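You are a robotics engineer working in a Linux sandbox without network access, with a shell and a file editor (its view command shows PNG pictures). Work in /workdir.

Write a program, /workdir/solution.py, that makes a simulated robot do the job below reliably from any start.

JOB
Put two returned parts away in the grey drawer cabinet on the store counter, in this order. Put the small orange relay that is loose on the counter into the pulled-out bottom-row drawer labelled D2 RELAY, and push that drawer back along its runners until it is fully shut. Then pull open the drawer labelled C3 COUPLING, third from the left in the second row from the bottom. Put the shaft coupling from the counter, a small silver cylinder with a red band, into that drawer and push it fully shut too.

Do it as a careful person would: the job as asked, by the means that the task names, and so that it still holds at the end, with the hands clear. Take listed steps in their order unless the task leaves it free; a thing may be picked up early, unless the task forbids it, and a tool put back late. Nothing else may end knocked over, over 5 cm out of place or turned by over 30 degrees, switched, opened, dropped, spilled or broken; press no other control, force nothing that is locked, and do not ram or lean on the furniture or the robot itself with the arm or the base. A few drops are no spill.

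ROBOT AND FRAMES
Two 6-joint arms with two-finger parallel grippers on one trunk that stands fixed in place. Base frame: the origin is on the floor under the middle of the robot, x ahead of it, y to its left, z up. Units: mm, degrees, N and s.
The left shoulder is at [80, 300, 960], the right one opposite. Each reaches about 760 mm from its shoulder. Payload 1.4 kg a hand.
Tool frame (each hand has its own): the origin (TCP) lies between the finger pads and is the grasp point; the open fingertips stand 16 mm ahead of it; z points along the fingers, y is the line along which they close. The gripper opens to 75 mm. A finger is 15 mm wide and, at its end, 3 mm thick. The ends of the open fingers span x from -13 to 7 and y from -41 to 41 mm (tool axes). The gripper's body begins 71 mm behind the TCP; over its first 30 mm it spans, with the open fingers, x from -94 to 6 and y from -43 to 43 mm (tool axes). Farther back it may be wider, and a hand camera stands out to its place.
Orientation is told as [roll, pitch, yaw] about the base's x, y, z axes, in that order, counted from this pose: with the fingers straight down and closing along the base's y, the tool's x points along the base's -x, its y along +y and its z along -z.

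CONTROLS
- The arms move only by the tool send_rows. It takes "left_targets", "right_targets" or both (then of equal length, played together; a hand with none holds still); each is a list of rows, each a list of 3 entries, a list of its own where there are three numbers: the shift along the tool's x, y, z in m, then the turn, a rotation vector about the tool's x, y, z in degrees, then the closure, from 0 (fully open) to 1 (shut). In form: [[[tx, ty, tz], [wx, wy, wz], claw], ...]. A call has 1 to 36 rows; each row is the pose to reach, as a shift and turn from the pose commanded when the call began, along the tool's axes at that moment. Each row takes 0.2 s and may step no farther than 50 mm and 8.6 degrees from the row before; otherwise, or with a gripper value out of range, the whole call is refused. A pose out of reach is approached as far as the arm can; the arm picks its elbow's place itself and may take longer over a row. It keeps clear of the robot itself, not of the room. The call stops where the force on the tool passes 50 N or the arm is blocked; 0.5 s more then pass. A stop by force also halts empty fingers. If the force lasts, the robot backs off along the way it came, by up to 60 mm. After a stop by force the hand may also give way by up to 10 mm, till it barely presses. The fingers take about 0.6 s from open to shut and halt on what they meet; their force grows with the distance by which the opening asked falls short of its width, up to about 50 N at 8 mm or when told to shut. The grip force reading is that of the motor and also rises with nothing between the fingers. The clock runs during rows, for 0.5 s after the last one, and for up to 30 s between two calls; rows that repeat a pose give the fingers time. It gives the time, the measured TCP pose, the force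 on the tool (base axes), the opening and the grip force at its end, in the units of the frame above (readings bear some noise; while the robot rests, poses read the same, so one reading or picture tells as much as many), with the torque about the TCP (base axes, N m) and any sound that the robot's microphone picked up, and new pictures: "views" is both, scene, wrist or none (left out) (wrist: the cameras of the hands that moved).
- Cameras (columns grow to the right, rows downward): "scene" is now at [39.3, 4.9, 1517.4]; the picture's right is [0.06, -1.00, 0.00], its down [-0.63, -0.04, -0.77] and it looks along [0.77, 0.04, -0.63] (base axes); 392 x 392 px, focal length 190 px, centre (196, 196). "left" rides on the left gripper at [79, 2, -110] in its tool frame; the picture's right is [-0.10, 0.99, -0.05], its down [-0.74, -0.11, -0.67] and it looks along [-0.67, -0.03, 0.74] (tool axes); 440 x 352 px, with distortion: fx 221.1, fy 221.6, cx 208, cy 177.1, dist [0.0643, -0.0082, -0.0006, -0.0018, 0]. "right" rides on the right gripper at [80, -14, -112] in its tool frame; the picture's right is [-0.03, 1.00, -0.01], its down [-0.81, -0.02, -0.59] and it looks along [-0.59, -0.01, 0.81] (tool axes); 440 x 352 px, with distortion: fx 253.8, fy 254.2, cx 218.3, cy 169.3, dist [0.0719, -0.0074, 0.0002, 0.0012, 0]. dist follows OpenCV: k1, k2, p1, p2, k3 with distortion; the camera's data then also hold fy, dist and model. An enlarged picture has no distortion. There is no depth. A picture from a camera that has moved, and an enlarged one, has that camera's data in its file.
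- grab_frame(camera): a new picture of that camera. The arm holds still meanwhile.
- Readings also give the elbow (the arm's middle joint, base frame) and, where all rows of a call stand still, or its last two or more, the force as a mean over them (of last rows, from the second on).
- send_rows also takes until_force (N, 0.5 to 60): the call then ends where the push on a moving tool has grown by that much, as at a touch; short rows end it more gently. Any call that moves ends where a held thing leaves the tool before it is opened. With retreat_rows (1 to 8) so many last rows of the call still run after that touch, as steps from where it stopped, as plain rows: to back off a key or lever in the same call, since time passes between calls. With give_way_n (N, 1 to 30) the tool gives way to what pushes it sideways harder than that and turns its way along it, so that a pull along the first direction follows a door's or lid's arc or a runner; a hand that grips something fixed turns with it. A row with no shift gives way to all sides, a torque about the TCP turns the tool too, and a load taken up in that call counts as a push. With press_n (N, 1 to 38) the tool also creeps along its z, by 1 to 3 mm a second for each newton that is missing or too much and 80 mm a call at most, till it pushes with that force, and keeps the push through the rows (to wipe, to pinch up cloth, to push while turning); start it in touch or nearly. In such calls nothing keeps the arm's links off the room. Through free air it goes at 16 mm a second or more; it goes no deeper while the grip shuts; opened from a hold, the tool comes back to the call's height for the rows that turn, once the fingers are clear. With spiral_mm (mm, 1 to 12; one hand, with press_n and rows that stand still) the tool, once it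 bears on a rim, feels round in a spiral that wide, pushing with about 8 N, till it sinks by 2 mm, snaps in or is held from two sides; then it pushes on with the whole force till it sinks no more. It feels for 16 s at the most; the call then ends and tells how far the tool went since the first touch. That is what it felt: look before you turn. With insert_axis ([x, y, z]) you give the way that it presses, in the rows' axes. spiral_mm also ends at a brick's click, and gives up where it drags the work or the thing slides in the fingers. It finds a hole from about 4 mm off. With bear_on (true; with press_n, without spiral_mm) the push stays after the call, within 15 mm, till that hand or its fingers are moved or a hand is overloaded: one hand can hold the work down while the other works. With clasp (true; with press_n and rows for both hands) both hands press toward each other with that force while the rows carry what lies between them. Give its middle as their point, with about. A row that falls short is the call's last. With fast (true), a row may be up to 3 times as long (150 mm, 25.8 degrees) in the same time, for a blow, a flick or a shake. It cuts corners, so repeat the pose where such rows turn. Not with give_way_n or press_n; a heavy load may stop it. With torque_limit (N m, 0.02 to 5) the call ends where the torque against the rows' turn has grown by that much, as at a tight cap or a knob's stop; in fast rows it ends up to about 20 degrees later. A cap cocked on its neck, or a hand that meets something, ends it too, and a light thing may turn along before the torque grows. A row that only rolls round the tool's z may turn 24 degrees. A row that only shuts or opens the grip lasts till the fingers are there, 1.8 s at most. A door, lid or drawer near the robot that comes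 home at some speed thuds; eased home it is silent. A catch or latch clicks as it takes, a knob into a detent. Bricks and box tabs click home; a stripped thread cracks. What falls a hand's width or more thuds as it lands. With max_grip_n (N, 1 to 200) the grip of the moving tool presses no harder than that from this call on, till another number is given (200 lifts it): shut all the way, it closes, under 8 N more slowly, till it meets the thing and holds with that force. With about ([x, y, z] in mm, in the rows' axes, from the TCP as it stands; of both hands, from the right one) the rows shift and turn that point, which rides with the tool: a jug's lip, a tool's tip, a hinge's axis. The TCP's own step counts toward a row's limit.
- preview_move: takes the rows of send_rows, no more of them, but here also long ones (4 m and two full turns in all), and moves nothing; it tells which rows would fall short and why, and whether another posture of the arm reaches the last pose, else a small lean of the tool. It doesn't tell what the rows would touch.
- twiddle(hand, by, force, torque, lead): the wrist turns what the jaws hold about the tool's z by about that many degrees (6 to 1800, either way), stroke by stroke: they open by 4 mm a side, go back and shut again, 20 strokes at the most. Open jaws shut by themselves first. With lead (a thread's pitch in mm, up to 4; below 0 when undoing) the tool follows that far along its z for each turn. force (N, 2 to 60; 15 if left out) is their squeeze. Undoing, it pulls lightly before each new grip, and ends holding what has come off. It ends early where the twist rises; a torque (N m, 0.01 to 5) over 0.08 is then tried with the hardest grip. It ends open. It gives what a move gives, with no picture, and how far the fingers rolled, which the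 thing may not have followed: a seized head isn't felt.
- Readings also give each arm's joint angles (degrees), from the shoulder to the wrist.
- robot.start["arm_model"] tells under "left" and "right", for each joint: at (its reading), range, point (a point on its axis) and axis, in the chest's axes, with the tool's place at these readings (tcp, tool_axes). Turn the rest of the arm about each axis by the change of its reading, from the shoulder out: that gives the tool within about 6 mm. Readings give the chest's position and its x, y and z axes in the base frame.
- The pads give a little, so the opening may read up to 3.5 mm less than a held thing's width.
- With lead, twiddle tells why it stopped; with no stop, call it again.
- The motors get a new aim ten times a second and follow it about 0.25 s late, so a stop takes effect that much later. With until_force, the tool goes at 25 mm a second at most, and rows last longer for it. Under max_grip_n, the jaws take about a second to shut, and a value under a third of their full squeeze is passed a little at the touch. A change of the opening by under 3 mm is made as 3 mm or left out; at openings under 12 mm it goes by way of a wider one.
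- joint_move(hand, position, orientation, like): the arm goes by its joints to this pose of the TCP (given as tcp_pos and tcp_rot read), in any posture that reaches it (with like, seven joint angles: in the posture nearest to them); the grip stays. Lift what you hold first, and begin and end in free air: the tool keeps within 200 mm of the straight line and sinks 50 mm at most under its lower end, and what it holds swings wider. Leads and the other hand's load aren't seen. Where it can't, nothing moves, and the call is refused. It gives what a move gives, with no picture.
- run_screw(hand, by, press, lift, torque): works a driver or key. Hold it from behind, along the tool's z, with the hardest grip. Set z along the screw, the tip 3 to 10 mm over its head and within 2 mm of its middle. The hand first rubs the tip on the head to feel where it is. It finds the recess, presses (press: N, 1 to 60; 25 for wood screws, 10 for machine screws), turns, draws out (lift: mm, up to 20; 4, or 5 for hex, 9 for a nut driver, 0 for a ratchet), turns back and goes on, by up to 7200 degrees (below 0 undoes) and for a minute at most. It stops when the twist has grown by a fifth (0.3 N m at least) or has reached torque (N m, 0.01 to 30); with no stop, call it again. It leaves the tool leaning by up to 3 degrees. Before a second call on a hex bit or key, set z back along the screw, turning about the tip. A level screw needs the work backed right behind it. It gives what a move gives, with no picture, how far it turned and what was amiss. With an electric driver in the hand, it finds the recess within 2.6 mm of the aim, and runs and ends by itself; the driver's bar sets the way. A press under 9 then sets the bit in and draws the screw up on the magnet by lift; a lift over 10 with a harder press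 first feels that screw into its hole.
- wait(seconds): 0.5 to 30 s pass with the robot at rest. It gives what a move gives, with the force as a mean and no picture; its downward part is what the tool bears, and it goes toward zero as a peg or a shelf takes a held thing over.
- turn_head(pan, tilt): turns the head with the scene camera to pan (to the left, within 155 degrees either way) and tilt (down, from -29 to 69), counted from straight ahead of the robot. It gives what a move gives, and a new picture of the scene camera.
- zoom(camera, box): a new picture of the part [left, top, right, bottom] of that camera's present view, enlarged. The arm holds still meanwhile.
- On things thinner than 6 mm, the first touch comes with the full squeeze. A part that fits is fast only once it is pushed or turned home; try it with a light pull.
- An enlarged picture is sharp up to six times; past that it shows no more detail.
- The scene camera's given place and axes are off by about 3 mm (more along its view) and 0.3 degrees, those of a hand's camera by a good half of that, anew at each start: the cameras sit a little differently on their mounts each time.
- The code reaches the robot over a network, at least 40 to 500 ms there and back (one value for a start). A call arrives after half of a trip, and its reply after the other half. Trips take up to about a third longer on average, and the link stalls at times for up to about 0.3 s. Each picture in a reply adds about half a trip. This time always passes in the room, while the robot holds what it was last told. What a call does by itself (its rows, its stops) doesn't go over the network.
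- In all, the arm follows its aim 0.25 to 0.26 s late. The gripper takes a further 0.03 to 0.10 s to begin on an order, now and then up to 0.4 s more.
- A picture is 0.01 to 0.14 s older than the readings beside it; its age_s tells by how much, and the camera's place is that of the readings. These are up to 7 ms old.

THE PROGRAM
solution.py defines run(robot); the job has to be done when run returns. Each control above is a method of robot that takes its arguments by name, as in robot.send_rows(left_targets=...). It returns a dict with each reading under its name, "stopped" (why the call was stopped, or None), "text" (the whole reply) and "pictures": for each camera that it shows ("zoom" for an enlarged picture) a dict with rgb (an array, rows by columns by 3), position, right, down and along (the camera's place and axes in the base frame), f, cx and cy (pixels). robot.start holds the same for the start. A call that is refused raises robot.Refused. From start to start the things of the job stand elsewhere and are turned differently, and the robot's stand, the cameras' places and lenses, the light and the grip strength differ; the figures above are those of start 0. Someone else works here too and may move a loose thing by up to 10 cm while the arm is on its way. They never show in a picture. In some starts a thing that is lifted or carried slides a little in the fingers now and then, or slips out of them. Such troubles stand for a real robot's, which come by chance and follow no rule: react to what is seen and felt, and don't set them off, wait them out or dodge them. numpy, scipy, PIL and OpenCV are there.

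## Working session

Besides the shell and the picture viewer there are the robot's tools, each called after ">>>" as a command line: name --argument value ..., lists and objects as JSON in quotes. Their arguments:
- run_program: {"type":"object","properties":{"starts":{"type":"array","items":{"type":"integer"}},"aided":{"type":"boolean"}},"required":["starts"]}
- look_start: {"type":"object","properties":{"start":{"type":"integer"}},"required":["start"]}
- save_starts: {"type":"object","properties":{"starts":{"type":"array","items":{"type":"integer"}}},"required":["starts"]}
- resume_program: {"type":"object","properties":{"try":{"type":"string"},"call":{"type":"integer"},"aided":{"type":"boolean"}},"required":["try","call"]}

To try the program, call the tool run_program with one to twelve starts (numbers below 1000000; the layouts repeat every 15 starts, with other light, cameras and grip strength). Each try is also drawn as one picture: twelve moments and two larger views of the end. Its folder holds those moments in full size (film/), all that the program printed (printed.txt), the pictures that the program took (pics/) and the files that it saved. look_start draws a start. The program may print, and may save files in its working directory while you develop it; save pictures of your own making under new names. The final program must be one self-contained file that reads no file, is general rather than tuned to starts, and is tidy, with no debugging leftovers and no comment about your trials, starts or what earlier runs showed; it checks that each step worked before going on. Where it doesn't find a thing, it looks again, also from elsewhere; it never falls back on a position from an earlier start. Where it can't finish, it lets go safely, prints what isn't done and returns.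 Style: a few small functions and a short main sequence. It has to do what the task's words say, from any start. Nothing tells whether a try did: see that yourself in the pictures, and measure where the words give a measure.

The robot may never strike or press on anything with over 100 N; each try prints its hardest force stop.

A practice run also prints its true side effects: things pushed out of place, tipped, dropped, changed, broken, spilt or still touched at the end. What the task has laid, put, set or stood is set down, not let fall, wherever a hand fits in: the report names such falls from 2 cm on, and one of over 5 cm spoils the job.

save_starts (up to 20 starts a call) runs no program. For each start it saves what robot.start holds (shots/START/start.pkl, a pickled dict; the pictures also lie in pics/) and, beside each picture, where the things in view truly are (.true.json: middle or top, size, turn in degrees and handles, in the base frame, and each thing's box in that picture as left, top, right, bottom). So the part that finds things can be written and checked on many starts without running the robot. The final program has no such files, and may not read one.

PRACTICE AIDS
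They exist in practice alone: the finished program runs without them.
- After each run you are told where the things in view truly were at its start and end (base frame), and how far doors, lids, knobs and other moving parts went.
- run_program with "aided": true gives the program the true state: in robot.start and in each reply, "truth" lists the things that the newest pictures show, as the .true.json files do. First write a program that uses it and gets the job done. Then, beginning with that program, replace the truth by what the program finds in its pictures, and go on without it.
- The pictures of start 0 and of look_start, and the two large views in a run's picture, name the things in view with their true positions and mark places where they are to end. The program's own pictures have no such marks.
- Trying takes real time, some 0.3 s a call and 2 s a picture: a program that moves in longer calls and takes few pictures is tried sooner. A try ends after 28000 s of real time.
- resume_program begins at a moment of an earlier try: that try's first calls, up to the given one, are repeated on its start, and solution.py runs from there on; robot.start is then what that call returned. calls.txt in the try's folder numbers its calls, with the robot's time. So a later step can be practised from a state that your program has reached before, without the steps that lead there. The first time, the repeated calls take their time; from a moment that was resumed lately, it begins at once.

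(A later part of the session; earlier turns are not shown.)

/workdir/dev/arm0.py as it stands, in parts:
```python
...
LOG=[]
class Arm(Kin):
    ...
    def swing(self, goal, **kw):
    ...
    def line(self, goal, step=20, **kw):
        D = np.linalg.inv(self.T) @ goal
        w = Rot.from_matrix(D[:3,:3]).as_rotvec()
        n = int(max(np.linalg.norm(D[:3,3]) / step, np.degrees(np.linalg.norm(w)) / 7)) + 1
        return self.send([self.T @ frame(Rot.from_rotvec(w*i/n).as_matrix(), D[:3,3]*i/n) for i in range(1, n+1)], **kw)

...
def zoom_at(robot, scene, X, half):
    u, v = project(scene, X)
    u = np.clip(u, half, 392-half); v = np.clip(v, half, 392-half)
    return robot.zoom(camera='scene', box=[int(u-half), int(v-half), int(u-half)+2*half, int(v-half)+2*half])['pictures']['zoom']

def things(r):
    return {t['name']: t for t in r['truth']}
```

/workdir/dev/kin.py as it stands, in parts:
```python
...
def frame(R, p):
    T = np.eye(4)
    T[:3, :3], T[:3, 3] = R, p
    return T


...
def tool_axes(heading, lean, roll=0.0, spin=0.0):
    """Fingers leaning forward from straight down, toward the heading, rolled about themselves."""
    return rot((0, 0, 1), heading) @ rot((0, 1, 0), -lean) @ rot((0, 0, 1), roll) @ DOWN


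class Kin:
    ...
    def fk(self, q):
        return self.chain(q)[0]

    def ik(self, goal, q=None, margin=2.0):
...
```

View /workdir/tmp/a.png

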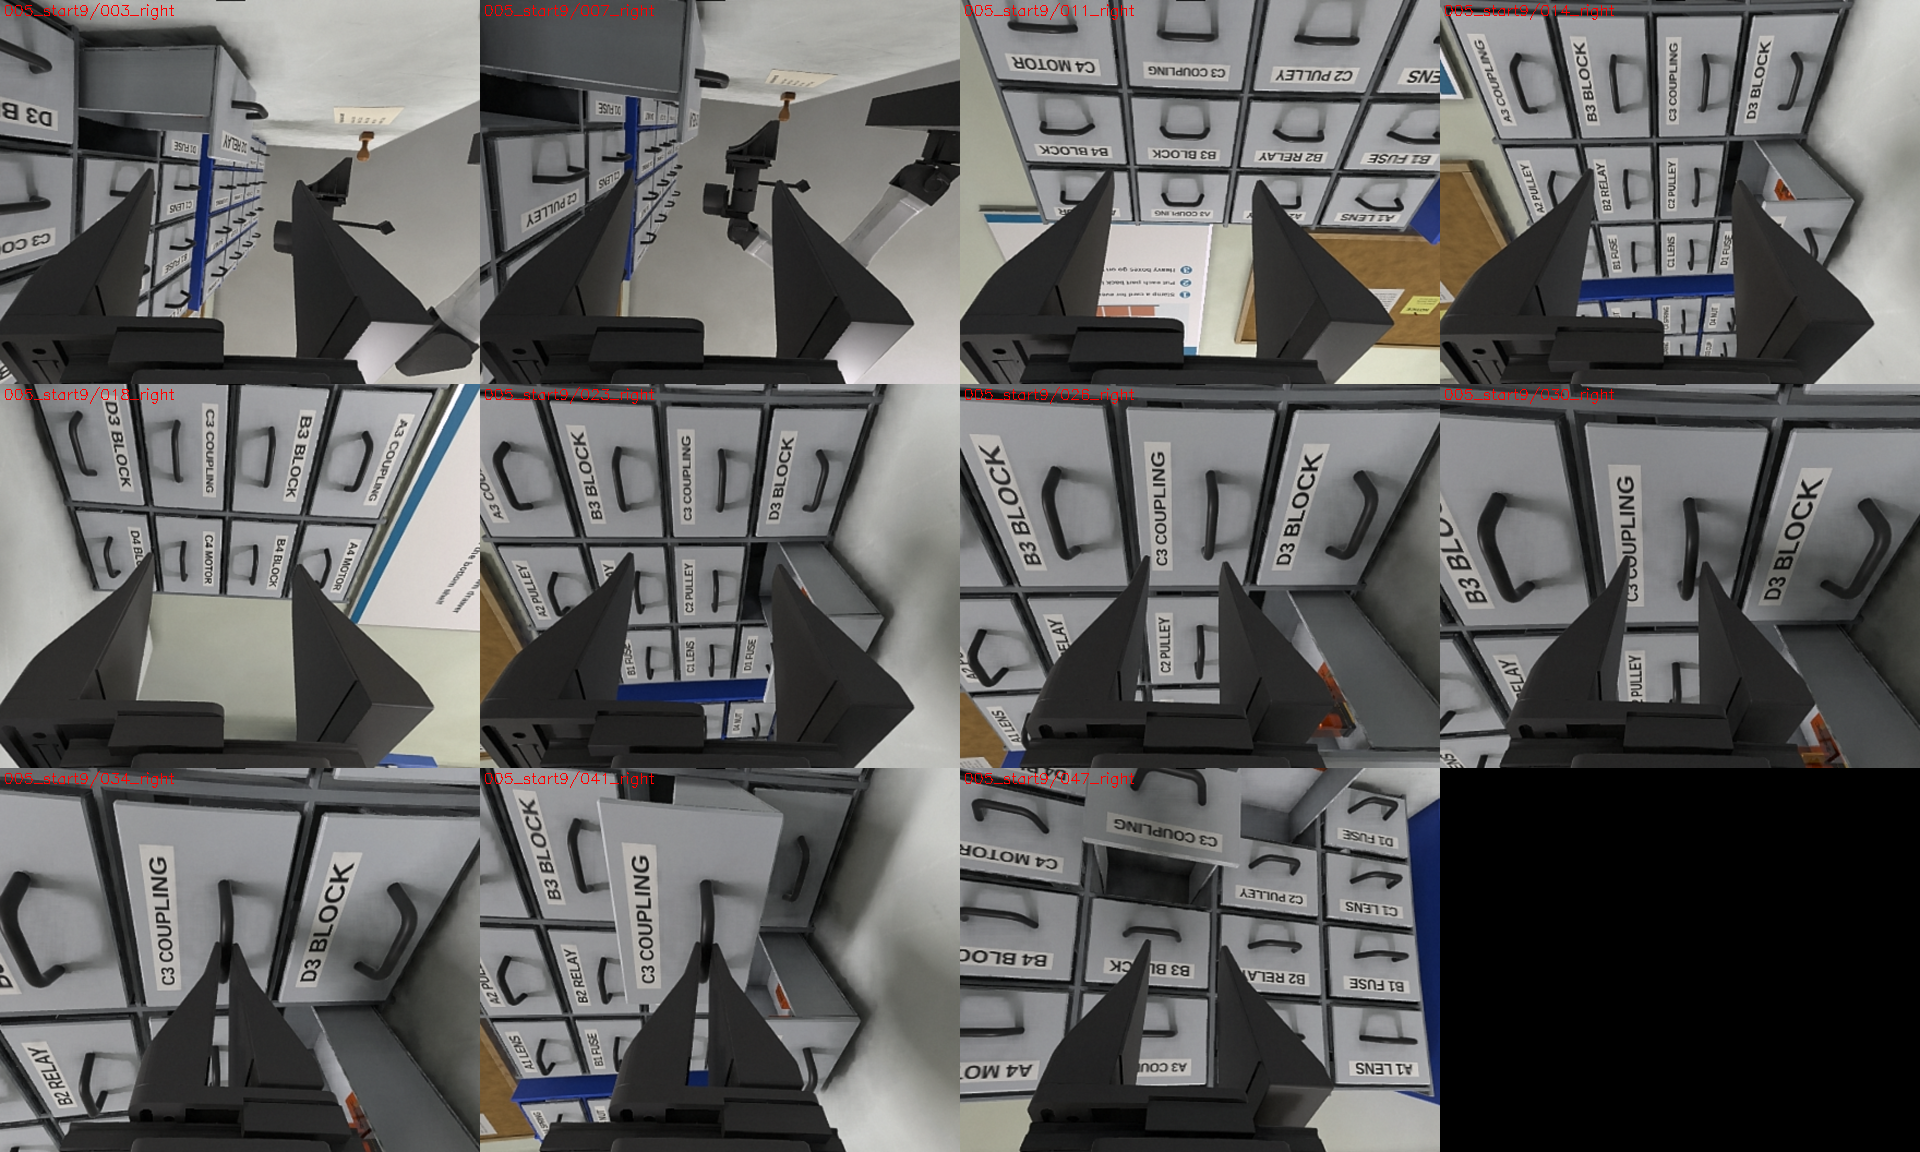

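View /workdir/tmp/b.png

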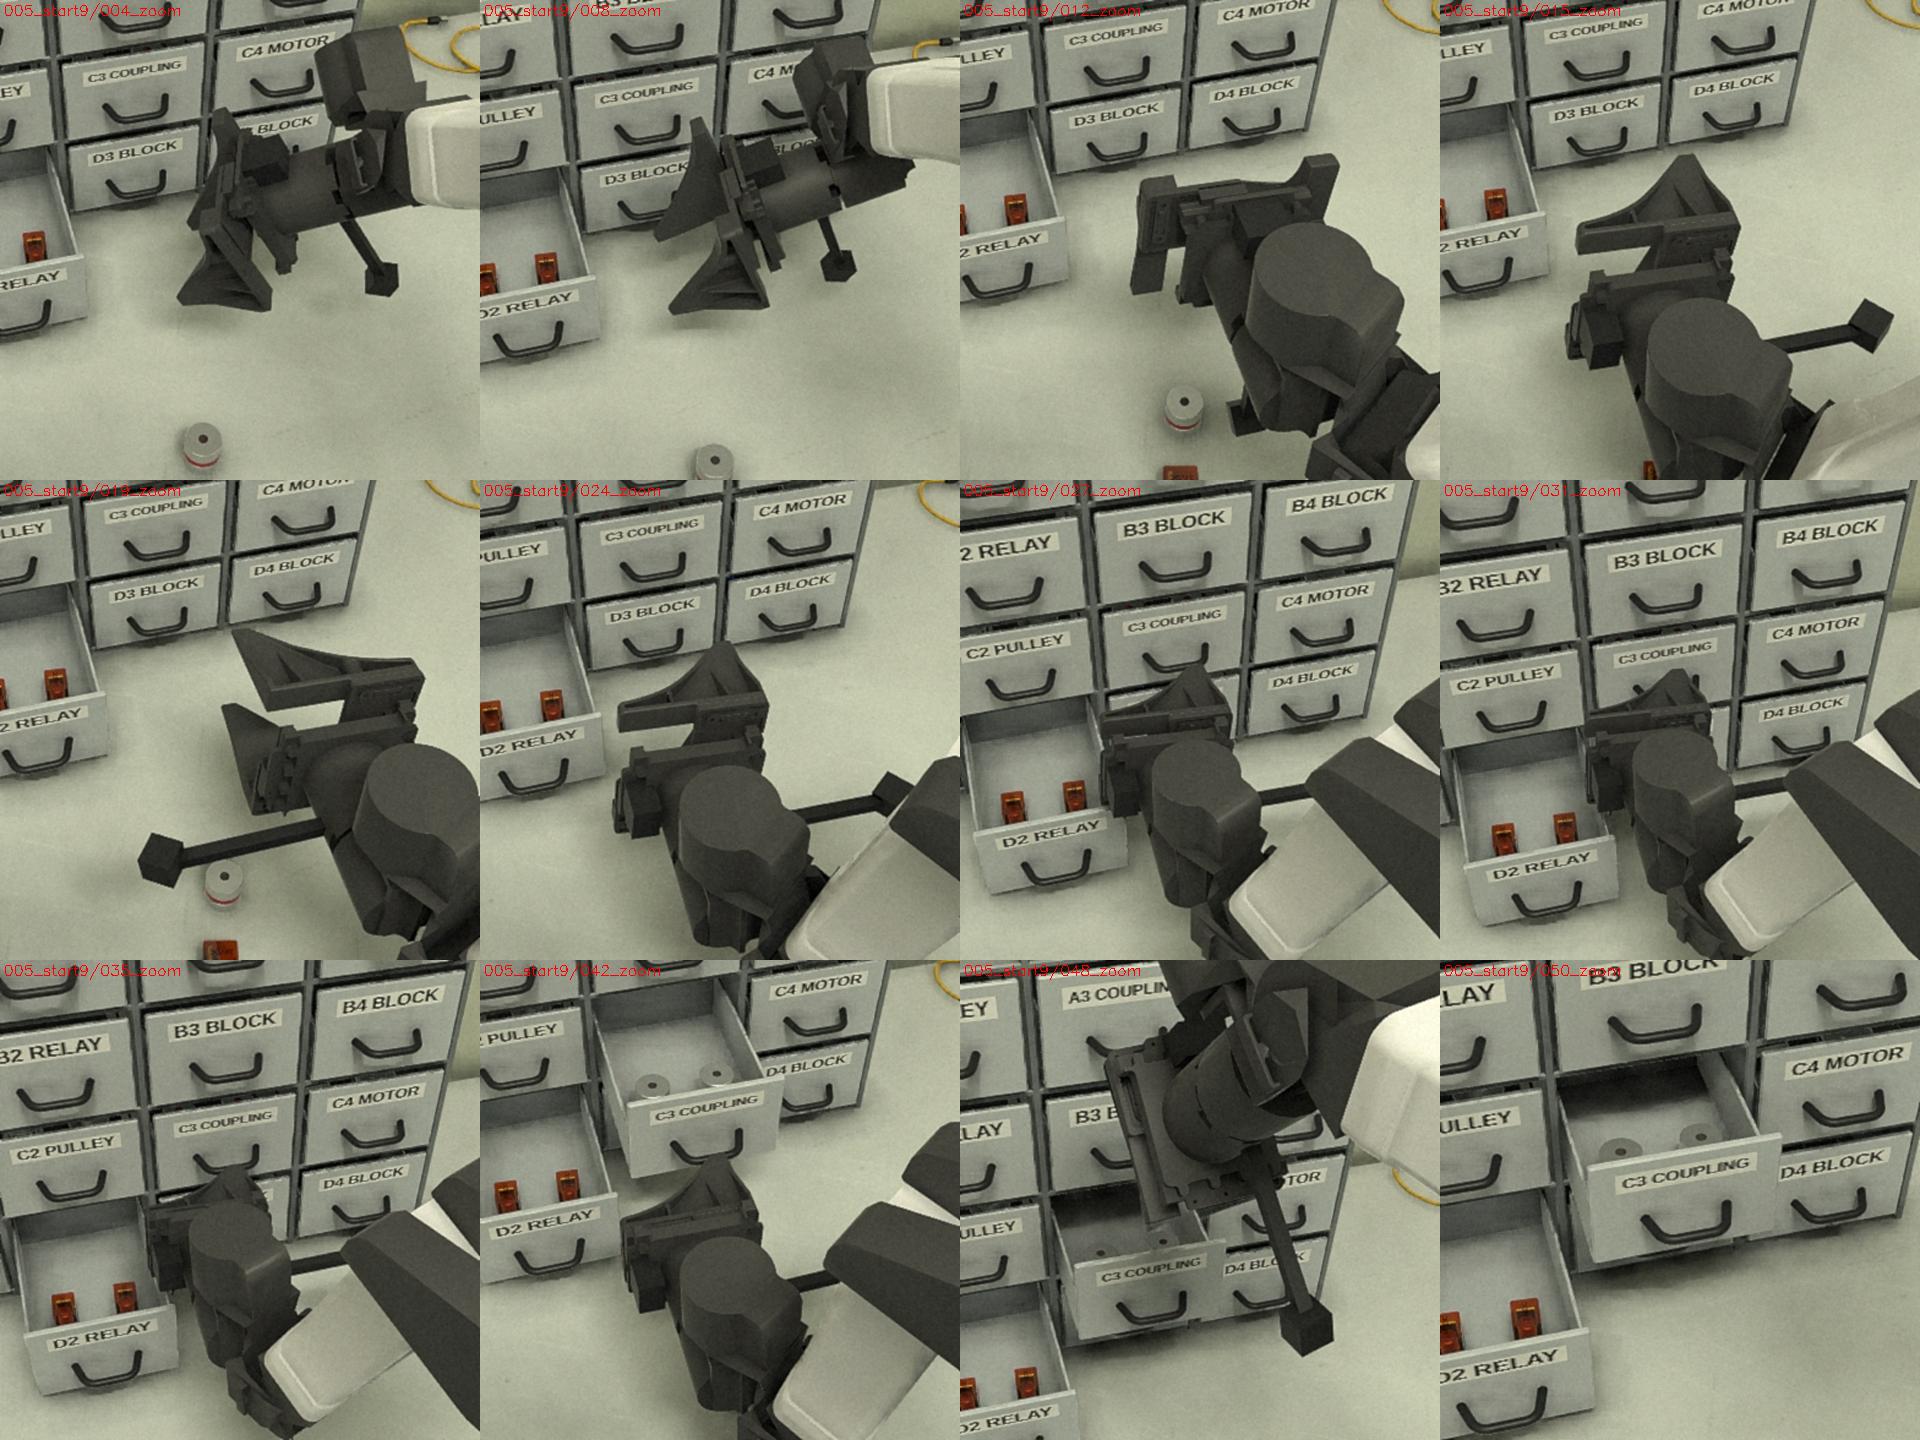

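```bash
cd /workdir && cat > dev/ex2.py <<'E'

def run(robot):
    T = things(robot.start)
    D = T['electrics cabinet drawer d-two']; C = T['electrics cabinet drawer c-three']
    a = -np.array(D['axis']); a /= np.linalg.norm(a); yaw = np.degrees(np.arctan2(a[1], a[0])); up = np.array([0,0,1.]); b = np.cross(up, a)
    hD = np.array(D['handles'][0]); hC = np.array(C['handles'][0])
    arms = {h: Arm(robot, h) for h in ('left', 'right')}
    mid = (hD + hC) / 2
    for h, A in arms.items():
        p = A.T[:3,3].copy(); p[2] = max(p[2], 1000); p[0] -= 10
        A.line(frame(tool_axes(0, 15), p), step=40)
        A.swing(A.fk(np.array([A.q[0], -50, 135, 20, 90, 0.])))
        side = np.sign(np.cross(mid[:2], A.points[0][:2]))
        hd = np.degrees(np.arctan2(mid[1], mid[0]))
        near = abs(np.cross(mid[:2]/np.linalg.norm(mid[:2]), A.points[0][:2])) < 230 and mid[:2] @ A.points[0][:2] > 0
        if near:
            A.swing(A.fk(np.array([np.clip((hd + side*70)*A.axes[0][2], -20, 140), -50, 135, 20, 90, 0.])))
    r = robot.turn_head(pan=hd, tilt=38)
    scene = r['pictures']['scene']
    LOG.append(dict(tag='scene', pic=scene, truth=r['truth']))
    ctr = hC + 75*b + 55*up
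    LOG.append(dict(tag='cab', pic=zoom_at(robot, scene, ctr, int(scene['f']*0.62))))
    for dv in (-150, 150):
        for dw in (-110, 110):
            LOG.append(dict(tag='quad', pic=zoom_at(robot, scene, ctr+dv*b+dw*up, int(scene['f']*0.27))))
    LOG.append(dict(tag='d2', pic=zoom_at(robot, scene, hD+90*a, 33)))
    LOG.append(dict(tag='relay', pic=zoom_at(robot, scene, T['timer relay']['centre'], 33)))
    LOG.append(dict(tag='coup', pic=zoom_at(robot, scene, T['shaft coupling']['centre'], 33)))
    A = min(arms.values(), key=lambda A: np.linalg.norm(A.points[0]-hC))
    def go(p, lean, roll=0, dh=0):
        v = p - A.points[0]
        G = frame(tool_axes(np.degrees(np.arctan2(v[1], v[0]))+dh, lean, roll), p)
        if A.ik(G) is None: print('skip'); return
        A.swing(G, views='wrist')
        LOG.append(dict(tag='hand', hand=A.hand, T=A.T, q=A.q, pic=A.r['pictures'][A.hand], F=A.force, w=A.width))
    base = hD - 60*a; base[2] = hC[2]
    z0 = T['timer relay']['foot_top_z'][0]
    for n in ('timer relay', 'shaft coupling'):
        p = np.array(T[n]['centre']); p[2] = z0+150
        go(p - 30*a, 45); go(p - 30*a, 30, 0, 20)
    go(base+40*up, 50); go(base+130*a+40*up, 65); go(base+130*a+20*up, 75); go(base+40*up, 85)
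    go(base - 150*b+40*up, 85, 90); go(hC - 70*a+30*up, 85, 90); go(hC - 70*a+60*up, 85, 90); go(hC - 70*a+30*up, 85, 90);go(hC - 150*a+100*up, 85, 0, -20)
    go(hC - 100*a+100*up, 70, 0); go(hC - 170*a+50*up, 85, -90); go(hC - 90*a+50*up, 90, -90)
    pickle.dump(dict(log=LOG, start=robot.start), open('log.pkl','wb'))
E
cat dev/kin.py dev/arm0.py dev/ex2.py > solution.py
```

```text
(no output)
```

>>> run_program --starts '[0,1,2,3,4,5,6,7,8,9,10,11]' --aided true

```text
start 0: the program ran to its end; ended at 50 s after 29 calls; force stops 0; side effects: none; picture: runs/006_start0/film.png
truly, at the start (base frame, mm): timer relay middle [427.0, -32.0, 918.0], turned -46.0 degrees; electrics cabinet drawer d-two middle [656.0, -9.0, 943.0], slid to 156.1 (shut 0.0, open 156.0); electrics cabinet drawer c-three middle [816.0, -170.0, 1057.0], slid to 0.0 (shut 0.0, open 156.0); shaft coupling middle [515.0, -160.0, 917.0], turned 7.0 degrees; issue card middle [421.0, 296.0, 898.0], turned -85.0 degrees; pre-inked stamp middle [463.0, 509.0, 935.0], turned -89.0 degrees
truly, at the end (base frame, mm): timer relay middle [427.0, -32.0, 918.0], turned -46.0 degrees; electrics cabinet drawer d-two middle [656.0, -9.0, 943.0], slid to 156.1 (shut 0.0, open 156.0); electrics cabinet drawer c-three middle [816.0, -170.0, 1057.0], slid to 0.0 (shut 0.0, open 156.0); shaft coupling middle [515.0, -160.0, 917.0], turned 7.0 degrees; electrics cabinet drawer b-three middle [816.0, -170.0, 1172.0], slid to 0.0 (shut 0.0, open 156.0); issue card middle [421.0, 296.0, 898.0], turned -85.0 degrees; plug-in relay middle [657.0, -43.0, 937.0], turned -4.0 degrees; stepper motor middle [809.0, -291.0, 1065.0], turned 9.0 degrees; electrics cabinet drawer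 a-three middle [816.0, -170.0, 1286.0], slid to 0.0 (shut 0.0, open 156.0); electrics cabinet drawer b-four middle [820.0, -335.0, 1172.0], slid to 0.0 (shut 0.0, open 156.0); electrics cabinet drawer b-two middle [812.0, -5.0, 1172.0], slid to 0.0 (shut 0.0, open 156.0); electrics cabinet drawer c-four middle [820.0, -335.0, 1057.0], slid to 0.0 (shut 0.0, open 156.0); electrics cabinet drawer d-three middle [816.0, -170.0, 943.0], slid to 0.0 (shut 0.0, open 156.0); electrics cabinet drawer c-two middle [812.0, -5.0, 1057.0], slid to 0.0 (shut 0.0, open 156.0); plug-in relay middle [657.0, 24.0, 937.0], turned -2.0 degrees; pre-inked stamp middle [463.0, 509.0, 935.0], turned -89.0 degrees
truly, parts that move: electrics cabinet drawer d-two slides from 0 (shut) to 156 (open) mm: 156.1 at the start, 156.1 to 156.1 on the way, 156.1 at the end; electrics cabinet drawer c-three slides from 0 (shut) to 156 (open) mm: 0 at the start, 0 to 0 on the way, 0 at the end; electrics cabinet drawer c-two slides from 0 (shut) to 156 (open) mm: 0 at the start, 0 to 0 on the way, 0 at the end; electrics cabinet drawer b-two slides from 0 (shut) to 156 (open) mm: 0 at the start, 0 to 0 on the way, 0 at the end; electrics cabinet drawer d-three slides from 0 (shut) to 156 (open) mm: 0 at the start, 0 to 0 on the way, 0 at the end; electrics cabinet drawer b-three slides from 0 (shut) to 156 (open) mm: 0 at the start, 0 to 0 on the way, 0 at the end; electrics cabinet drawer c-four slides from 0 (shut) to 156 (open) mm: 0 at the start, 0 to 0 on the way, 0 at the end; electrics cabinet drawer d-four slides from 0 (shut) to 156 (open) mm: 0 at the start, 0 to 0 on the way, 0 at the end
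 []
right 3 t 5.3 err [ 0.2 -0.   0.3] [-0.   0.7  0.2] fk [-0.1 -0.1  0. ] F [ 2.4 -1.7  2.8] q [-44.2  -9.5  99.6  79.6  80.  -43.1] None []
right 12 t 8.6 err [-1.2  1.8  1.2] [-0.9 -0.2 -0. ] fk [ 0.2 -0.1 -0.9] F [1.5 1.4 2.8] q [-45.2 -50.5 135.1  20.3  88.1  -0.3] None []
right 19 t 18.1 err [ 4.2 -4.1  2.9] [ 0.6 -0.7  0.6] fk [ 0.2 -0.1  0.1] F [1.  0.7 1.8] q [37.6  4.1 93.5 36.7 90.   0. ] None []
right 4 t 19.8 err [ 0.3  0.7 -2.1] [ 0.4 -0.  -0.3] fk [-0.2  0.   0.2] F [-7.6 -3.4 -6.1] q [ 36.4  19.9  68.   63.7  79.6 -19.6] None []
right 7 t 22.2 err [ 1.5  1.7 -6.4] [-0.4  1.4 -0.6] fk [ 0.3 -0.1  0. ] F [6.9 2.7 3.7] q [18.2  9.7 88.2 38.5 89.7 -0.6] None []
right 4 t 23.9 err [-0.4 -0.9  6.6] [ 0.6 -1.1  0.4] fk [-0.2  0.2 -0.1] F [-8.8 -0.9 -5.1] q [ 15.9  23.7  61.   65.9  79.3 -18.9] None []
right 5 t 25.8 err [-3.2 -2.4 -5.7] [-0.4  1.4 -0.1] fk [ 0.1 -0.1 -0.5] F [-8.1 -5.5 -6.4] q [33.4 24.3 57.3 49.8 89.5 -0.2] None []
right 5 t 27.7 err [0.5 1.7 8.8] [ 0.  -1.1  0.1] fk [ 0.1  0.3 -0. ] F [-10.2  -4.5  -6.2] q [27.5 43.5 35.7 34.7 90.1  0.1] None []
right 2 t 28.9 err [  4.6   1.6 -10.6] [0.1 0.9 0.2] fk [ 0.2  0.1 -0.3] F [10.6  6.2  3.4] q [27.3 33.4 68.8  3.7 90.1  0.2] None []
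right 5 t 30.9 err [ 1.9 -4.2  2.4] [0.6 0.1 0.1] fk [ 0.1  0.  -0.6] F [5.4 1.  1. ] q [ 3.310e+01  2.900e+00  1.115e+02 -1.930e+01  9.010e+01  1.000e-01] None []
right 13 t 34.4 err [-0.8  4.8 -0.5] [ 0.3 -0.9  0.3] fk [-0.3  0.3 -0.3] F [ 3.2  2.2 -0.3] q [ 26.5  -7.5 132.7 -30.4  98.2 -89. ] None []
right 5 t 36.3 err [-4.7 -3.9  8. ] [ 1.3  0.4 -0.1] fk [-0.  -0.2  0.1] F [-6.8 -1.1 -1. ] q [ 17.8  20.9 102.1 -29.3  96.1 -89.7] None []
right 2 t 37.6 err [ 1.2 -0.4 -4.4] [-0.3 -0.1 -0.3] fk [ 0.1  0.5 -0.4] F [-0.9  0.1 -0.4] q [ 17.9  20.9  96.4 -21.9  95.7 -89.7] None []
right 2 t 39.0 err [ 0.3 -1.   9.1] [ 0.3  0.  -0.1] fk [ 0.1 -0.3 -0.3] F [2.7 1.6 2.7] q [ 17.8  21.7  99.7 -26.6  95.7 -89.6] None []
right 14 t 42.7 err [  6.    1.5 -15.8] [ 0.   1.3 -0.7] fk [ 0.  -0.   0.3] F [-2.8 -1.1 -3.9] q [ 22.2   6.7  96.3  -5.9 118.4   2.7] None []
right 4 t 44.7 err [-4.4  1.8 12.9] [ 0.1 -1.7  0.7] fk [ 0.1 -0.4 -0.4] F [2.4 0.5 1.7] q [13.  20.7 61.4 26.3 90.6  0.9] None []
right 14 t 48.4 err [ 2.8 -2.2 -7.2] [ 1.7  0.1 -0.6] fk [ 0.  -0.2 -0.3] F [3.9 1.8 1.3] q [  6.1   1.3 121.6 -26.1  81.8  88.5] None []
right 3 t 49.9 err [-6.2  0.3  5.6] [-0.3  0.4  0.4] fk [-0.  -0.  -0.1] F [-7.4 -1.4 -0.4] q [  6.3  16.7 107.7 -34.7  83.4  90.4] None []

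start 1: the program ran to its end; ended at 47 s after 29 calls; force stops 0; side effects: none; picture: runs/006_start1/film.png
truly, at the start (base frame, mm): timer relay middle [536.0, -132.0, 827.0], turned 8.0 degrees; electrics cabinet drawer d-two middle [636.0, -23.0, 852.0], slid to 141.0 (shut 0.0, open 141.0); electrics cabinet drawer c-three middle [771.0, -167.0, 961.0], slid to 0.0 (shut 0.0, open 141.0); shaft coupling middle [462.0, -162.0, 826.0], turned -8.0 degrees; issue card middle [441.0, 250.0, 809.0], turned -88.0 degrees; pre-inked stamp middle [482.0, 441.0, 842.0], turned -92.0 degrees; electrics cabinet drawer d-four middle [765.0, -305.0, 852.0], slid to 0.0 (shut 0.0, open 141.0); electrics cabinet drawer c-four middle [765.0, -305.0, 961.0], slid to -0.0 (shut 0.0, open 141.0); camera cable middle [632.0, -598.0, 813.0]; fittings cabinet drawer d-four middle [788.0, 307.0, 850.0], slid to 0.0 (shut 0.0, open 144.0); electrics cabinet drawer d-three middle [771.0, -167.0, 852.0], slid to 0.0 (shut 0.0, open 141.0); fittings cabinet drawer c-four middle [788.0, 307.0, 956.0], slid to 0.0 (shut 0.0, open 144.0); electrics cabinet drawer b-four middle [765.0, -305.0, 1070.0], slid to 0.0 (shut 0.0, open 141.0); fittings cabinet drawer d-three middle [794.0, 451.0, 850.0], slid to 0.0 (shut 0.0, open 144.0); fittings cabinet drawer b-four middle [788.0, 307.0, 1062.0], slid to 0.0 (shut 0.0, open 144.0); fittings cabinet drawer c-three middle [794.0, 451.0, 956.0], slid to 0.0 (shut 0.0, open 144.0)
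truly, at the end (base frame, mm): timer relay middle [536.0, -132.0, 827.0], turned 8.0 degrees; electrics cabinet drawer d-two middle [636.0, -23.0, 852.0], slid to 141.0 (shut 0.0, open 141.0); electrics cabinet drawer c-three middle [771.0, -167.0, 961.0], slid to 0.0 (shut 0.0, open 141.0); shaft coupling middle [462.0, -162.0, 826.0], turned -8.0 degrees; electrics cabinet drawer b-three middle [771.0, -167.0, 1070.0], slid to 0.0 (shut 0.0, open 141.0); plug-in relay middle [635.0, -51.0, 845.0], turned -8.0 degrees; electrics cabinet drawer b-four middle [765.0, -305.0, 1070.0], slid to 0.0 (shut 0.0, open 141.0); electrics cabinet drawer b-two middle [777.0, -29.0, 1070.0], slid to 0.0 (shut 0.0, open 141.0); electrics cabinet drawer c-four middle [765.0, -305.0, 961.0], slid to -0.0 (shut 0.0, open 141.0); electrics cabinet drawer a-three middle [771.0, -167.0, 1179.0], slid to 0.0 (shut 0.0, open 141.0); electrics cabinet drawer c-two middle [777.0, -29.0, 961.0], slid to 0.0 (shut 0.0, open 141.0); electrics cabinet drawer d-three middle [771.0, -167.0, 852.0], slid to 0.0 (shut 0.0, open 141.0); electrics cabinet drawer a-four middle [765.0, -305.0, 1179.0], slid to 0.0 (shut 0.0, open 141.0); electrics cabinet drawer a-two middle [777.0, -29.0, 1179.0], slid to 0.0 (shut 0.0, open 141.0); electrics cabinet drawer d-four middle [765.0, -305.0, 852.0], slid to 0.0 (shut 0.0, open 141.0); issue card middle [441.0, 250.0, 809.0], turned -88.0 degrees
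truly, parts that move: electrics cabinet drawer d-two slides from 0 (shut) to 141 (open) mm: 141 at the start, 141 to 141 on the way, 141 at the end; electrics cabinet drawer c-three slides from 0 (shut) to 141 (open) mm: 0 at the start, 0 to 0 on the way, 0 at the end; electrics cabinet drawer d-four slides from 0 (shut) to 141 (open) mm: 0 at the start, 0 to 0 on the way, 0 at the end; electrics cabinet drawer c-four slides from 0 (shut) to 141 (open) mm: -0 at the start, -0 to -0 on the way, -0 at the end; fittings cabinet drawer d-four slides from 0 (shut) to 144 (open) mm: 0 at the start, 0 to 0 on the way, 0 at the end; electrics cabinet drawer d-three slides from 0 (shut) to 141 (open) mm: 0 at the start, 0 to 0 on the way, 0 at the end; fittings cabinet drawer c-four slides from 0 (shut) to 144 (open) mm: 0 at the start, 0 to 0 on the way, 0 at the end; electrics cabinet drawer b-four slides from 0 (shut) to 141 (open) mm: 0 at the start, 0 to 0 on the way, 0 at the end
r [-0.2 -0.6 -4.5] [0.1 0.9 0.2] fk [-0.   0.1 -0.2] F [4.7 0.1 0.2] q [-0.4  8.7 90.9 66.3 90.  -0.2] None []
right 9 t 7.8 err [-2.3  0.2  3.5] [ 0.1 -0.3 -0.2] fk [ 0.1  0.5 -0.4] F [-0.7  0.7 -0.7] q [ 0.000e+00 -5.050e+01  1.346e+02  2.060e+01  9.040e+01 -1.000e-01] None []
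right 11 t 15.6 err [-0.7  0.1  3.6] [-0.3 -0.5  0. ] fk [-0.1 -0.  -0.6] F [-6.6 -2.8 -1.1] q [ 20.7  15.2 100.9  18.4  89.7   0. ] None []
right 4 t 17.3 err [0.7 2.9 1.3] [ 0.5 -0.3 -0.4] fk [0.3 0.2 0. ] F [-7.8 -1.  -3.8] q [ 19.2  28.9  75.1  47.3  79.7 -19.2] None []
right 4 t 19.1 err [ 1.8 -1.4 -3.3] [-0.5  0.8 -0.1] fk [ 0.1  0.1 -0. ] F [5.9 1.7 0.9] q [ 19.9  -0.2 119.2  16.8  89.1  -0.5] None []
right 4 t 20.8 err [-1.8  0.3  2.2] [ 0.7 -0.6  0.2] fk [0.1 0.6 0. ] F [-6.2 -1.9 -2.3] q [ 18.4   9.8 100.7  40.5  79.6 -19.1] None []
right 5 t 22.7 err [-1.4 -3.1 -1.6] [-0.7  0.5 -0.1] fk [-0.3  0.1 -0.6] F [-6.6 -4.4 -3.2] q [33.4 17.5 88.8 24.3 89.  -0.4] None []
right 4 t 24.5 err [-1.2  2.7  4.6] [ 0.1 -0.1 -0.1] fk [ 0.2 -0.1 -0.6] F [1.8 0.5 0.8] q [27.1 34.  74.4  6.6 90.4  0.1] None []
right 2 t 25.9 err [  4.7   1.1 -10.2] [0.2 0.6 0.1] fk [-0.1  0.2 -0.4] F [5.2 3.4 0.9] q [ 26.7  33.9  90.7 -19.   90.2   0.1] None []
right 5 t 27.8 err [ 2.4 -2.7  2. ] [0.7 0.1 0.1] fk [ 0.1  0.2 -0.6] F [ 6.3  2.1 -0.7] q [ 3.36e+01  9.60e+00  1.28e+02 -4.24e+01  9.04e+01  1.00e-01] None []
right 13 t 31.4 err [-1.   3.5  1.1] [ 0.5 -0.8  0.5] fk [ 0.1  0.3 -0.8] F [ 2.2  3.5 -4. ] q [ 27.3   3.3 149.4 -58.   98.7 -88.7] None []
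right 4 t 33.1 err [-3.9 -2.   6.3] [1.2 0.  0. ] fk [-0.  -0.4 -0.8] F [-7.7 -0.8  1.9] q [ 20.5  26.5 120.1 -52.7  96.2 -89.6] None []
right 2 t 34.5 err [  2.4   0.1 -13.3] [-1.6  0.1 -0.4] fk [-0.1  0.6  0.5] F [ 0.   0.4 -3.5] q [ 20.6  24.6 116.4 -44.4  96.3 -89.7] None []
right 2 t 35.9 err [ 2.4 -0.6 17.7] [1.3 0.2 0.1] fk [ 0.2  0.1 -0.2] F [-0.4  1.1  4.6] q [ 20.5  26.  117.5 -49.8  96.4 -89.5] None []
right 14 t 39.6 err [ 2.7  0.4 -8.7] [-0.2  0.5 -0.5] fk [0.  0.5 0.3] F [ 4.7  1.4 -1.8] q [ 26.2   3.3 121.7 -28.8 118.8   2.5] None []
right 4 t 41.4 err [-4.9 -0.5  2.9] [ 0.4 -0.7  0.5] fk [-0.3  0.5 -0.6] F [-5.1 -1.5 -2.5] q [15.5 10.4 98.6  0.4 90.5  0.5] None []
right 14 t 45.1 err [ 2.4  0.  -6.9] [ 1.7  0.1 -0. ] fk [ 0.   0.3 -0.3] F [ 3.7  1.5 -1.8] q [  9.5   8.1 140.3 -51.6  81.6  89. ] None []
right 3 t 46.6 err [-6.1  0.7  5.8] [-0.5  0.6 -0.1] fk [ 0.  0. -0.] F [-5.2 -0.7  2.3] q [  8.3  22.8 125.4 -58.7  82.8  90. ] None []

start 2: the program ran to its end; ended at 47 s after 29 calls; force stops 0; side effects: none; picture: runs/006_start2/film.png
truly, at the start (base frame, mm): timer relay middle [462.0, -41.0, 820.0], turned -104.0 degrees; electrics cabinet drawer d-two middle [620.0, -30.0, 845.0], slid to 136.6 (shut 0.0, open 137.0); electrics cabinet drawer c-three middle [747.0, -176.0, 953.0], slid to 0.0 (shut 0.0, open 137.0); shaft coupling middle [468.0, -150.0, 820.0], turned 8.0 degrees; issue card middle [437.0, 246.0, 803.0], turned -90.0 degrees; pre-inked stamp middle [484.0, 430.0, 835.0], turned -94.0 degrees; electrics cabinet drawer d-four middle [738.0, -314.0, 845.0], slid to 0.0 (shut 0.0, open 137.0); electrics cabinet drawer c-four middle [738.0, -314.0, 953.0], slid to 0.0 (shut 0.0, open 137.0);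 electrics cabinet drawer d-three middle [747.0, -176.0, 845.0], slid to 0.0 (shut 0.0, open 137.0); camera cable middle [612.0, -603.0, 807.0]; fittings cabinet drawer d-four middle [775.0, 294.0, 843.0], slid to 0.0 (shut 0.0, open 140.0); fittings cabinet drawer c-four middle [775.0, 294.0, 946.0], slid to 0.0 (shut 0.0, open 140.0); electrics cabinet drawer b-four middle [738.0, -314.0, 1061.0], slid to 0.0 (shut 0.0, open 137.0); fittings cabinet drawer d-three middle [784.0, 433.0, 843.0], slid to 0.0 (shut 0.0, open 140.0); fittings cabinet drawer b-four middle [775.0, 294.0, 1049.0], slid to 0.0 (shut 0.0, open 140.0); electrics cabinet drawer b-three middle [747.0, -176.0, 1061.0], slid to 0.0 (shut 0.0, open 137.0)
truly, at the end (base frame, mm): timer relay middle [462.0, -41.0, 820.0], turned -104.0 degrees; electrics cabinet drawer d-two middle [620.0, -30.0, 845.0], slid to 136.6 (shut 0.0, open 137.0); electrics cabinet drawer c-three middle [747.0, -176.0, 953.0], slid to 0.0 (shut 0.0, open 137.0); shaft coupling middle [468.0, -150.0, 820.0], turned 8.0 degrees; electrics cabinet drawer b-three middle [747.0, -176.0, 1061.0], slid to 0.0 (shut 0.0, open 137.0); plug-in relay middle [619.0, -58.0, 839.0], turned -9.0 degrees; electrics cabinet drawer b-four middle [738.0, -314.0, 1061.0], slid to 0.0 (shut 0.0, open 137.0); electrics cabinet drawer b-two middle [756.0, -39.0, 1061.0], slid to 0.0 (shut 0.0, open 137.0); electrics cabinet drawer c-four middle [738.0, -314.0, 953.0], slid to 0.0 (shut 0.0, open 137.0); electrics cabinet drawer a-three middle [747.0, -176.0, 1169.0], slid to 0.0 (shut 0.0, open 137.0); electrics cabinet drawer c-two middle [756.0, -39.0, 953.0], slid to 0.0 (shut 0.0, open 137.0); electrics cabinet drawer d-three middle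 [747.0, -176.0, 845.0], slid to 0.0 (shut 0.0, open 137.0); electrics cabinet drawer a-four middle [738.0, -314.0, 1169.0], slid to 0.0 (shut 0.0, open 137.0); electrics cabinet drawer a-two middle [756.0, -39.0, 1169.0], slid to 0.0 (shut 0.0, open 137.0); electrics cabinet drawer d-four middle [738.0, -314.0, 845.0], slid to 0.0 (shut 0.0, open 137.0); issue card middle [437.0, 246.0, 803.0], turned -90.0 degrees
truly, parts that move: electrics cabinet drawer d-two slides from 0 (shut) to 137 (open) mm: 136.6 at the start, 136.6 to 136.6 on the way, 136.6 at the end; electrics cabinet drawer c-three slides from 0 (shut) to 137 (open) mm: 0 at the start, 0 to 0 on the way, 0 at the end; electrics cabinet drawer d-four slides from 0 (shut) to 137 (open) mm: 0 at the start, 0 to 0 on the way, 0 at the end; electrics cabinet drawer c-four slides from 0 (shut) to 137 (open) mm: 0 at the start, 0 to 0 on the way, 0 at the end; electrics cabinet drawer d-three slides from 0 (shut) to 137 (open) mm: 0 at the start, 0 to 0 on the way, 0 at the end; fittings cabinet drawer d-four slides from 0 (shut) to 140 (open) mm: 0 at the start, 0 to 0 on the way, 0 at the end; fittings cabinet drawer c-four slides from 0 (shut) to 140 (open) mm: 0 at the start, 0 to 0 on the way, 0 at the end; electrics cabinet drawer b-four slides from 0 (shut) to 137 (open) mm: 0 at the start, 0 to 0 on the way, 0 at the end
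5.2 err [ 2.1 -0.2 -4.5] [ 0.2  0.6 -0. ] fk [ 0.1  0.5 -0.4] F [ 1.8  0.8 -0.8] q [-0.3  8.8 90.9 65.9 90.1 -0.3] None []
right 9 t 7.8 err [-3.2 -0.8  4.5] [-0.2 -0.4 -0.2] fk [-0.  -0.1 -0.1] F [-0.8  2.2  1.3] q [ -0.8 -50.7 134.4  20.9  89.4  -0.3] None []
right 12 t 15.8 err [-1.4 -3.4  1.7] [ 0.  -0.1  0.3] fk [-0.1 -0.1  0. ] F [-5.4 -4.3 -1.4] q [3.470e+01 1.060e+01 1.081e+02 1.620e+01 8.980e+01 1.000e-01] None []
right 4 t 17.5 err [1.7 4.7 1.3] [ 0.3 -0.3 -0.1] fk [-0.2 -0.1 -0.1] F [-6.8 -3.  -2.7] q [ 33.4  24.2  83.4  43.8  79.6 -18.9] None []
right 6 t 19.6 err [ 2.   1.3 -4.7] [-0.4  0.6 -0.6] fk [-0.1 -0.2  0.1] F [5.7 3.8 1. ] q [ 21.8   2.6 118.2  14.8  89.5  -0.7] None []
right 4 t 21.3 err [-2.1 -1.4  2.5] [ 0.7 -0.8  0.5] fk [-0.4 -0.   0.2] F [-4.3 -0.5 -1.6] q [ 19.5  11.9  99.5  39.6  79.4 -19. ] None []
right 5 t 23.2 err [-2.6 -1.2  1.7] [-0.5  0.7 -0.1] fk [-0.  -0.2  0.2] F [-7.  -5.8 -2.7] q [34.3 14.9 93.  22.8 89.6 -0.1] None []
right 4 t 24.9 err [-1.3  0.8 -1.9] [-0.1  0.1 -0. ] fk [-0.3  0.5 -0.1] F [-8.  -3.6 -1.9] q [26.9 30.7 82.7  1.7 90.1  0. ] None []
right 2 t 26.2 err [5.1 2.  1.8] [ 0.1 -0.4  0.2] fk [-0.  -0.4 -0.2] F [2.1 1.3 2.4] q [ 26.6  30.6  95.9 -21.9  90.    0.2] None []
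right 5 t 28.2 err [ 2.7 -1.4 -5.1] [0.4 0.6 0.2] fk [-0.3  0.6  0.5] F [ 5.6  3.5 -0.3] q [ 34.2   9.2 132.  -45.7  90.2   0.2] None []
right 13 t 31.7 err [-1.2  3.3 -1.6] [-0.1 -0.7  0.3] fk [ 0.2 -0.1 -0.3] F [ 3.4  2.1 -2.3] q [ 28.3   1.9 153.9 -60.6  99.5 -88.8] None []
right 4 t 33.4 err [-2.1 -5.3 10.8] [1.1 0.5 0. ] fk [-0.1  0.1 -0.4] F [-5.9 -1.9  2.6] q [ 20.6  23.7 125.6 -55.4  96.7 -89.6] None []
right 2 t 34.7 err [  1.6  -1.8 -14.3] [-1.4  0.3 -0.3] fk [-0.2 -0.1  0.6] F [ 0.1 -0.3 -2.9] q [ 20.8  22.  123.2 -48.8  96.7 -89.5] None []
right 2 t 36.0 err [ 1.   0.2 18.5] [ 1.5 -0.1 -0. ] fk [-0.3  0.6 -0.1] F [-0.3 -0.2  4.2] q [ 21.   23.3 124.2 -54.   96.4 -89.6] None []
right 14 t 39.7 err [ 3.   2.4 -8.7] [-0.2  0.2 -0.5] fk [-0.   0.4 -0.1] F [ 3.  -0.1 -1.7] q [ 27.5   0.  127.4 -31.4 119.6   2.5] None []
right 4 t 41.4 err [-5.6  1.4  2.2] [ 0.1 -0.5  0.6] fk [-0.1  0.3  0.1] F [-5.9 -2.  -3.2] q [ 15.9   6.1 105.3  -1.9  90.6   0.8] None []
right 14 t 45.2 err [ 4.3 -2.2 -4.2] [ 1.4  0.1 -0.4] fk [-0.4  0.5 -0.3] F [2.4 1.3 2. ] q [  9.1   5.7 145.2 -54.4  80.7  88.5] None []
right 3 t 46.8 err [-6.  -0.4  3.9] [-0.5  0.3 -0.1] fk [-0.3  0.4 -0.1] F [-5.1  0.   1.4] q [  8.   21.  131.5 -63.   82.5  89.9] None []

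start 3: the program ran to its end; ended at 53 s after 29 calls; force stops 0; side effects: none; picture: runs/006_start3/film.png
truly, at the start (base frame, mm): timer relay middle [540.0, -190.0, 803.0], turned -53.0 degrees; electrics cabinet drawer d-two middle [770.0, -148.0, 828.0], slid to 145.5 (shut 0.0, open 146.0); electrics cabinet drawer c-three middle [910.0, -288.0, 935.0], slid to 0.0 (shut 0.0, open 146.0); shaft coupling middle [566.0, -283.0, 801.0], turned 14.0 degrees; pre-inked stamp middle [577.0, 302.0, 817.0], turned -92.0 degrees; issue card middle [599.0, 115.0, 785.0], turned -88.0 degrees
truly, at the end (base frame, mm): timer relay middle [540.0, -190.0, 803.0], turned -53.0 degrees; electrics cabinet drawer d-two middle [770.0, -148.0, 828.0], slid to 145.5 (shut 0.0, open 146.0); electrics cabinet drawer c-three middle [910.0, -288.0, 935.0], slid to 0.0 (shut 0.0, open 146.0); shaft coupling middle [566.0, -283.0, 801.0], turned 14.0 degrees; electrics cabinet drawer b-three middle [910.0, -288.0, 1042.0], slid to 0.0 (shut 0.0, open 146.0); plug-in relay middle [770.0, -176.0, 821.0], turned -8.0 degrees; electrics cabinet drawer b-two middle [915.0, -154.0, 1042.0], slid to 0.0 (shut 0.0, open 146.0); electrics cabinet drawer b-four middle [904.0, -422.0, 1042.0], slid to 0.0 (shut 0.0, open 146.0); electrics cabinet drawer c-two middle [915.0, -154.0, 935.0], slid to 0.0 (shut 0.0, open 146.0); electrics cabinet drawer c-four middle [904.0, -422.0, 935.0], slid to 0.0 (shut 0.0, open 146.0); electrics cabinet drawer a-three middle [910.0, -288.0, 1150.0], slid to 0.0 (shut 0.0, open 146.0); electrics cabinet drawer d-three middle [910.0, -288.0, 828.0], slid to 0.0 (shut 0.0, open 146.0); electrics cabinet drawer a-two middle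 [915.0, -154.0, 1150.0], slid to 0.0 (shut 0.0, open 146.0); electrics cabinet drawer a-four middle [904.0, -422.0, 1150.0], slid to 0.0 (shut 0.0, open 146.0); electrics cabinet drawer d-four middle [904.0, -422.0, 828.0], slid to 0.0 (shut 0.0, open 146.0); electrics cabinet drawer b-one middle [921.0, -20.0, 1042.0], slid to 0.0 (shut 0.0, open 146.0)
truly, parts that move: electrics cabinet drawer d-two slides from 0 (shut) to 146 (open) mm: 145.5 at the start, 145.5 to 145.5 on the way, 145.5 at the end; electrics cabinet drawer c-three slides from 0 (shut) to 146 (open) mm: 0 at the start, 0 to 0 on the way, 0 at the end; electrics cabinet drawer c-two slides from 0 (shut) to 146 (open) mm: 0 at the start, 0 to 0 on the way, 0 at the end; electrics cabinet drawer d-three slides from 0 (shut) to 146 (open) mm: 0 at the start, 0 to 0 on the way, 0 at the end; electrics cabinet drawer b-two slides from 0 (shut) to 146 (open) mm: 0 at the start, 0 to 0 on the way, 0 at the end; electrics cabinet drawer b-three slides from 0 (shut) to 146 (open) mm: 0 at the start, 0 to 0 on the way, 0 at the end; electrics cabinet drawer c-one slides from 0 (shut) to 146 (open) mm: 0 at the start, 0 to 0 on the way, 0 at the end; electrics cabinet drawer c-four slides from 0 (shut) to 146 (open) mm: 0 at the start, 0 to 0 on the way, 0 at the end
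 [-0.2  0.6 -0.3] fk [-0.3 -0.4 -0.3] F [-3.   0.8 -3.8] q [ 0.3  8.4 91.4 65.9 89.9  0.1] None []
right 9 t 8.4 err [-1.   0.4  4.9] [ 0.4 -0.6  0.4] fk [ 0.2  0.1 -0.3] F [ 0.2 -2.3  3.5] q [  0.8 -50.2 134.4  20.3  90.8   0.5] None []
right 10 t 17.9 err [-4.5 -3.3 -1. ] [ 0.5  0.6 -0. ] fk [-0.1  0.2 -0.6] F [-5.5 -1.8 -0.5] q [ 1.380e+01  1.370e+01  1.087e+02  1.320e+01  9.040e+01 -1.000e-01] None []
right 4 t 19.9 err [3.9 3.2 2.2] [ 0.5 -1.  -0.3] fk [-0.1 -0.7 -0.6] F [-2.2  0.9  0.2] q [ 12.1  26.1  84.6  40.1  79.5 -19.2] None []
right 6 t 22.2 err [ 1.2  0.9 -6. ] [-0.7  1.5 -0.9] fk [ 0.  -0.  -0.1] F [6.2 0.5 0.4] q [  2.1  18.5 103.   15.   89.2  -0.9] None []
right 4 t 24.1 err [-0.8 -1.3  6.1] [ 0.7 -1.2  0.7] fk [-0.2 -0.1  0. ] F [-8.1  1.2 -3. ] q [  0.   27.5  81.6  41.4  79.4 -18.5] None []
right 6 t 26.5 err [-1.9 -2.3 -1.1] [-0.2  0.4 -0.3] fk [ 0.2 -0.4 -0. ] F [3.2 0.2 0.7] q [15.6 33.5 71.4 25.5 89.6 -0.4] None []
right 5 t 28.6 err [3.4 3.4 2.3] [-0.1 -0.5 -0. ] fk [ 0.   0.  -0.7] F [-10.5  -3.   -2.8] q [12.8 63.4 28.9 22.2 90.1  0.1] None []
right 2 t 30.1 err [ 1.9  2.  -7. ] [-0.1  0.8  0.1] fk [ 0.3 -0.  -0.2] F [12.2  1.7  1.7] q [12.7 54.5 59.6 -8.2 90.1  0.2] None []
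right 5 t 32.3 err [-0.4 -4.2 -3.4] [0.5 0.6 0.1] fk [-0.1  0.   0.1] F [ 6.7  1.1 -1.3] q [ 1.55e+01  2.55e+01  1.14e+02 -4.39e+01  9.00e+01  1.00e-01] None []
right 13 t 36.0 err [-0.7  4.3  9.4] [ 1.  -0.8  0.5] fk [ 0.1  0.  -0.6] F [1.5 1.2 2.7] q [  7.7  26.1 124.4 -56.4  96.1 -88.9] None []
right 5 t 38.1 err [-3.8 -3.1  1.5] [ 0.7  0.6 -0.3] fk [ 0.3  0.6 -0.1] F [-9.7 -0.6  1.4] q [  6.4  51.2  83.4 -40.3  95.4 -89.9] None []
right 2 t 39.7 err [  1.6  -0.3 -25.9] [-2.5 -0.2 -0.4] fk [ 0.3 -0.5 -0.3] F [ 1.1 -0.3 -2.4] q [  6.3  50.7  80.3 -33.5  94.6 -89.8] None []
right 2 t 41.2 err [ 3.   0.1 17.5] [ 1.1 -0.1 -0. ] fk [ 0.2  0.1 -0.2] F [ 2.9  1.9 -0.3] q [  6.4  50.8  80.4 -37.3  94.7 -89.6] None []
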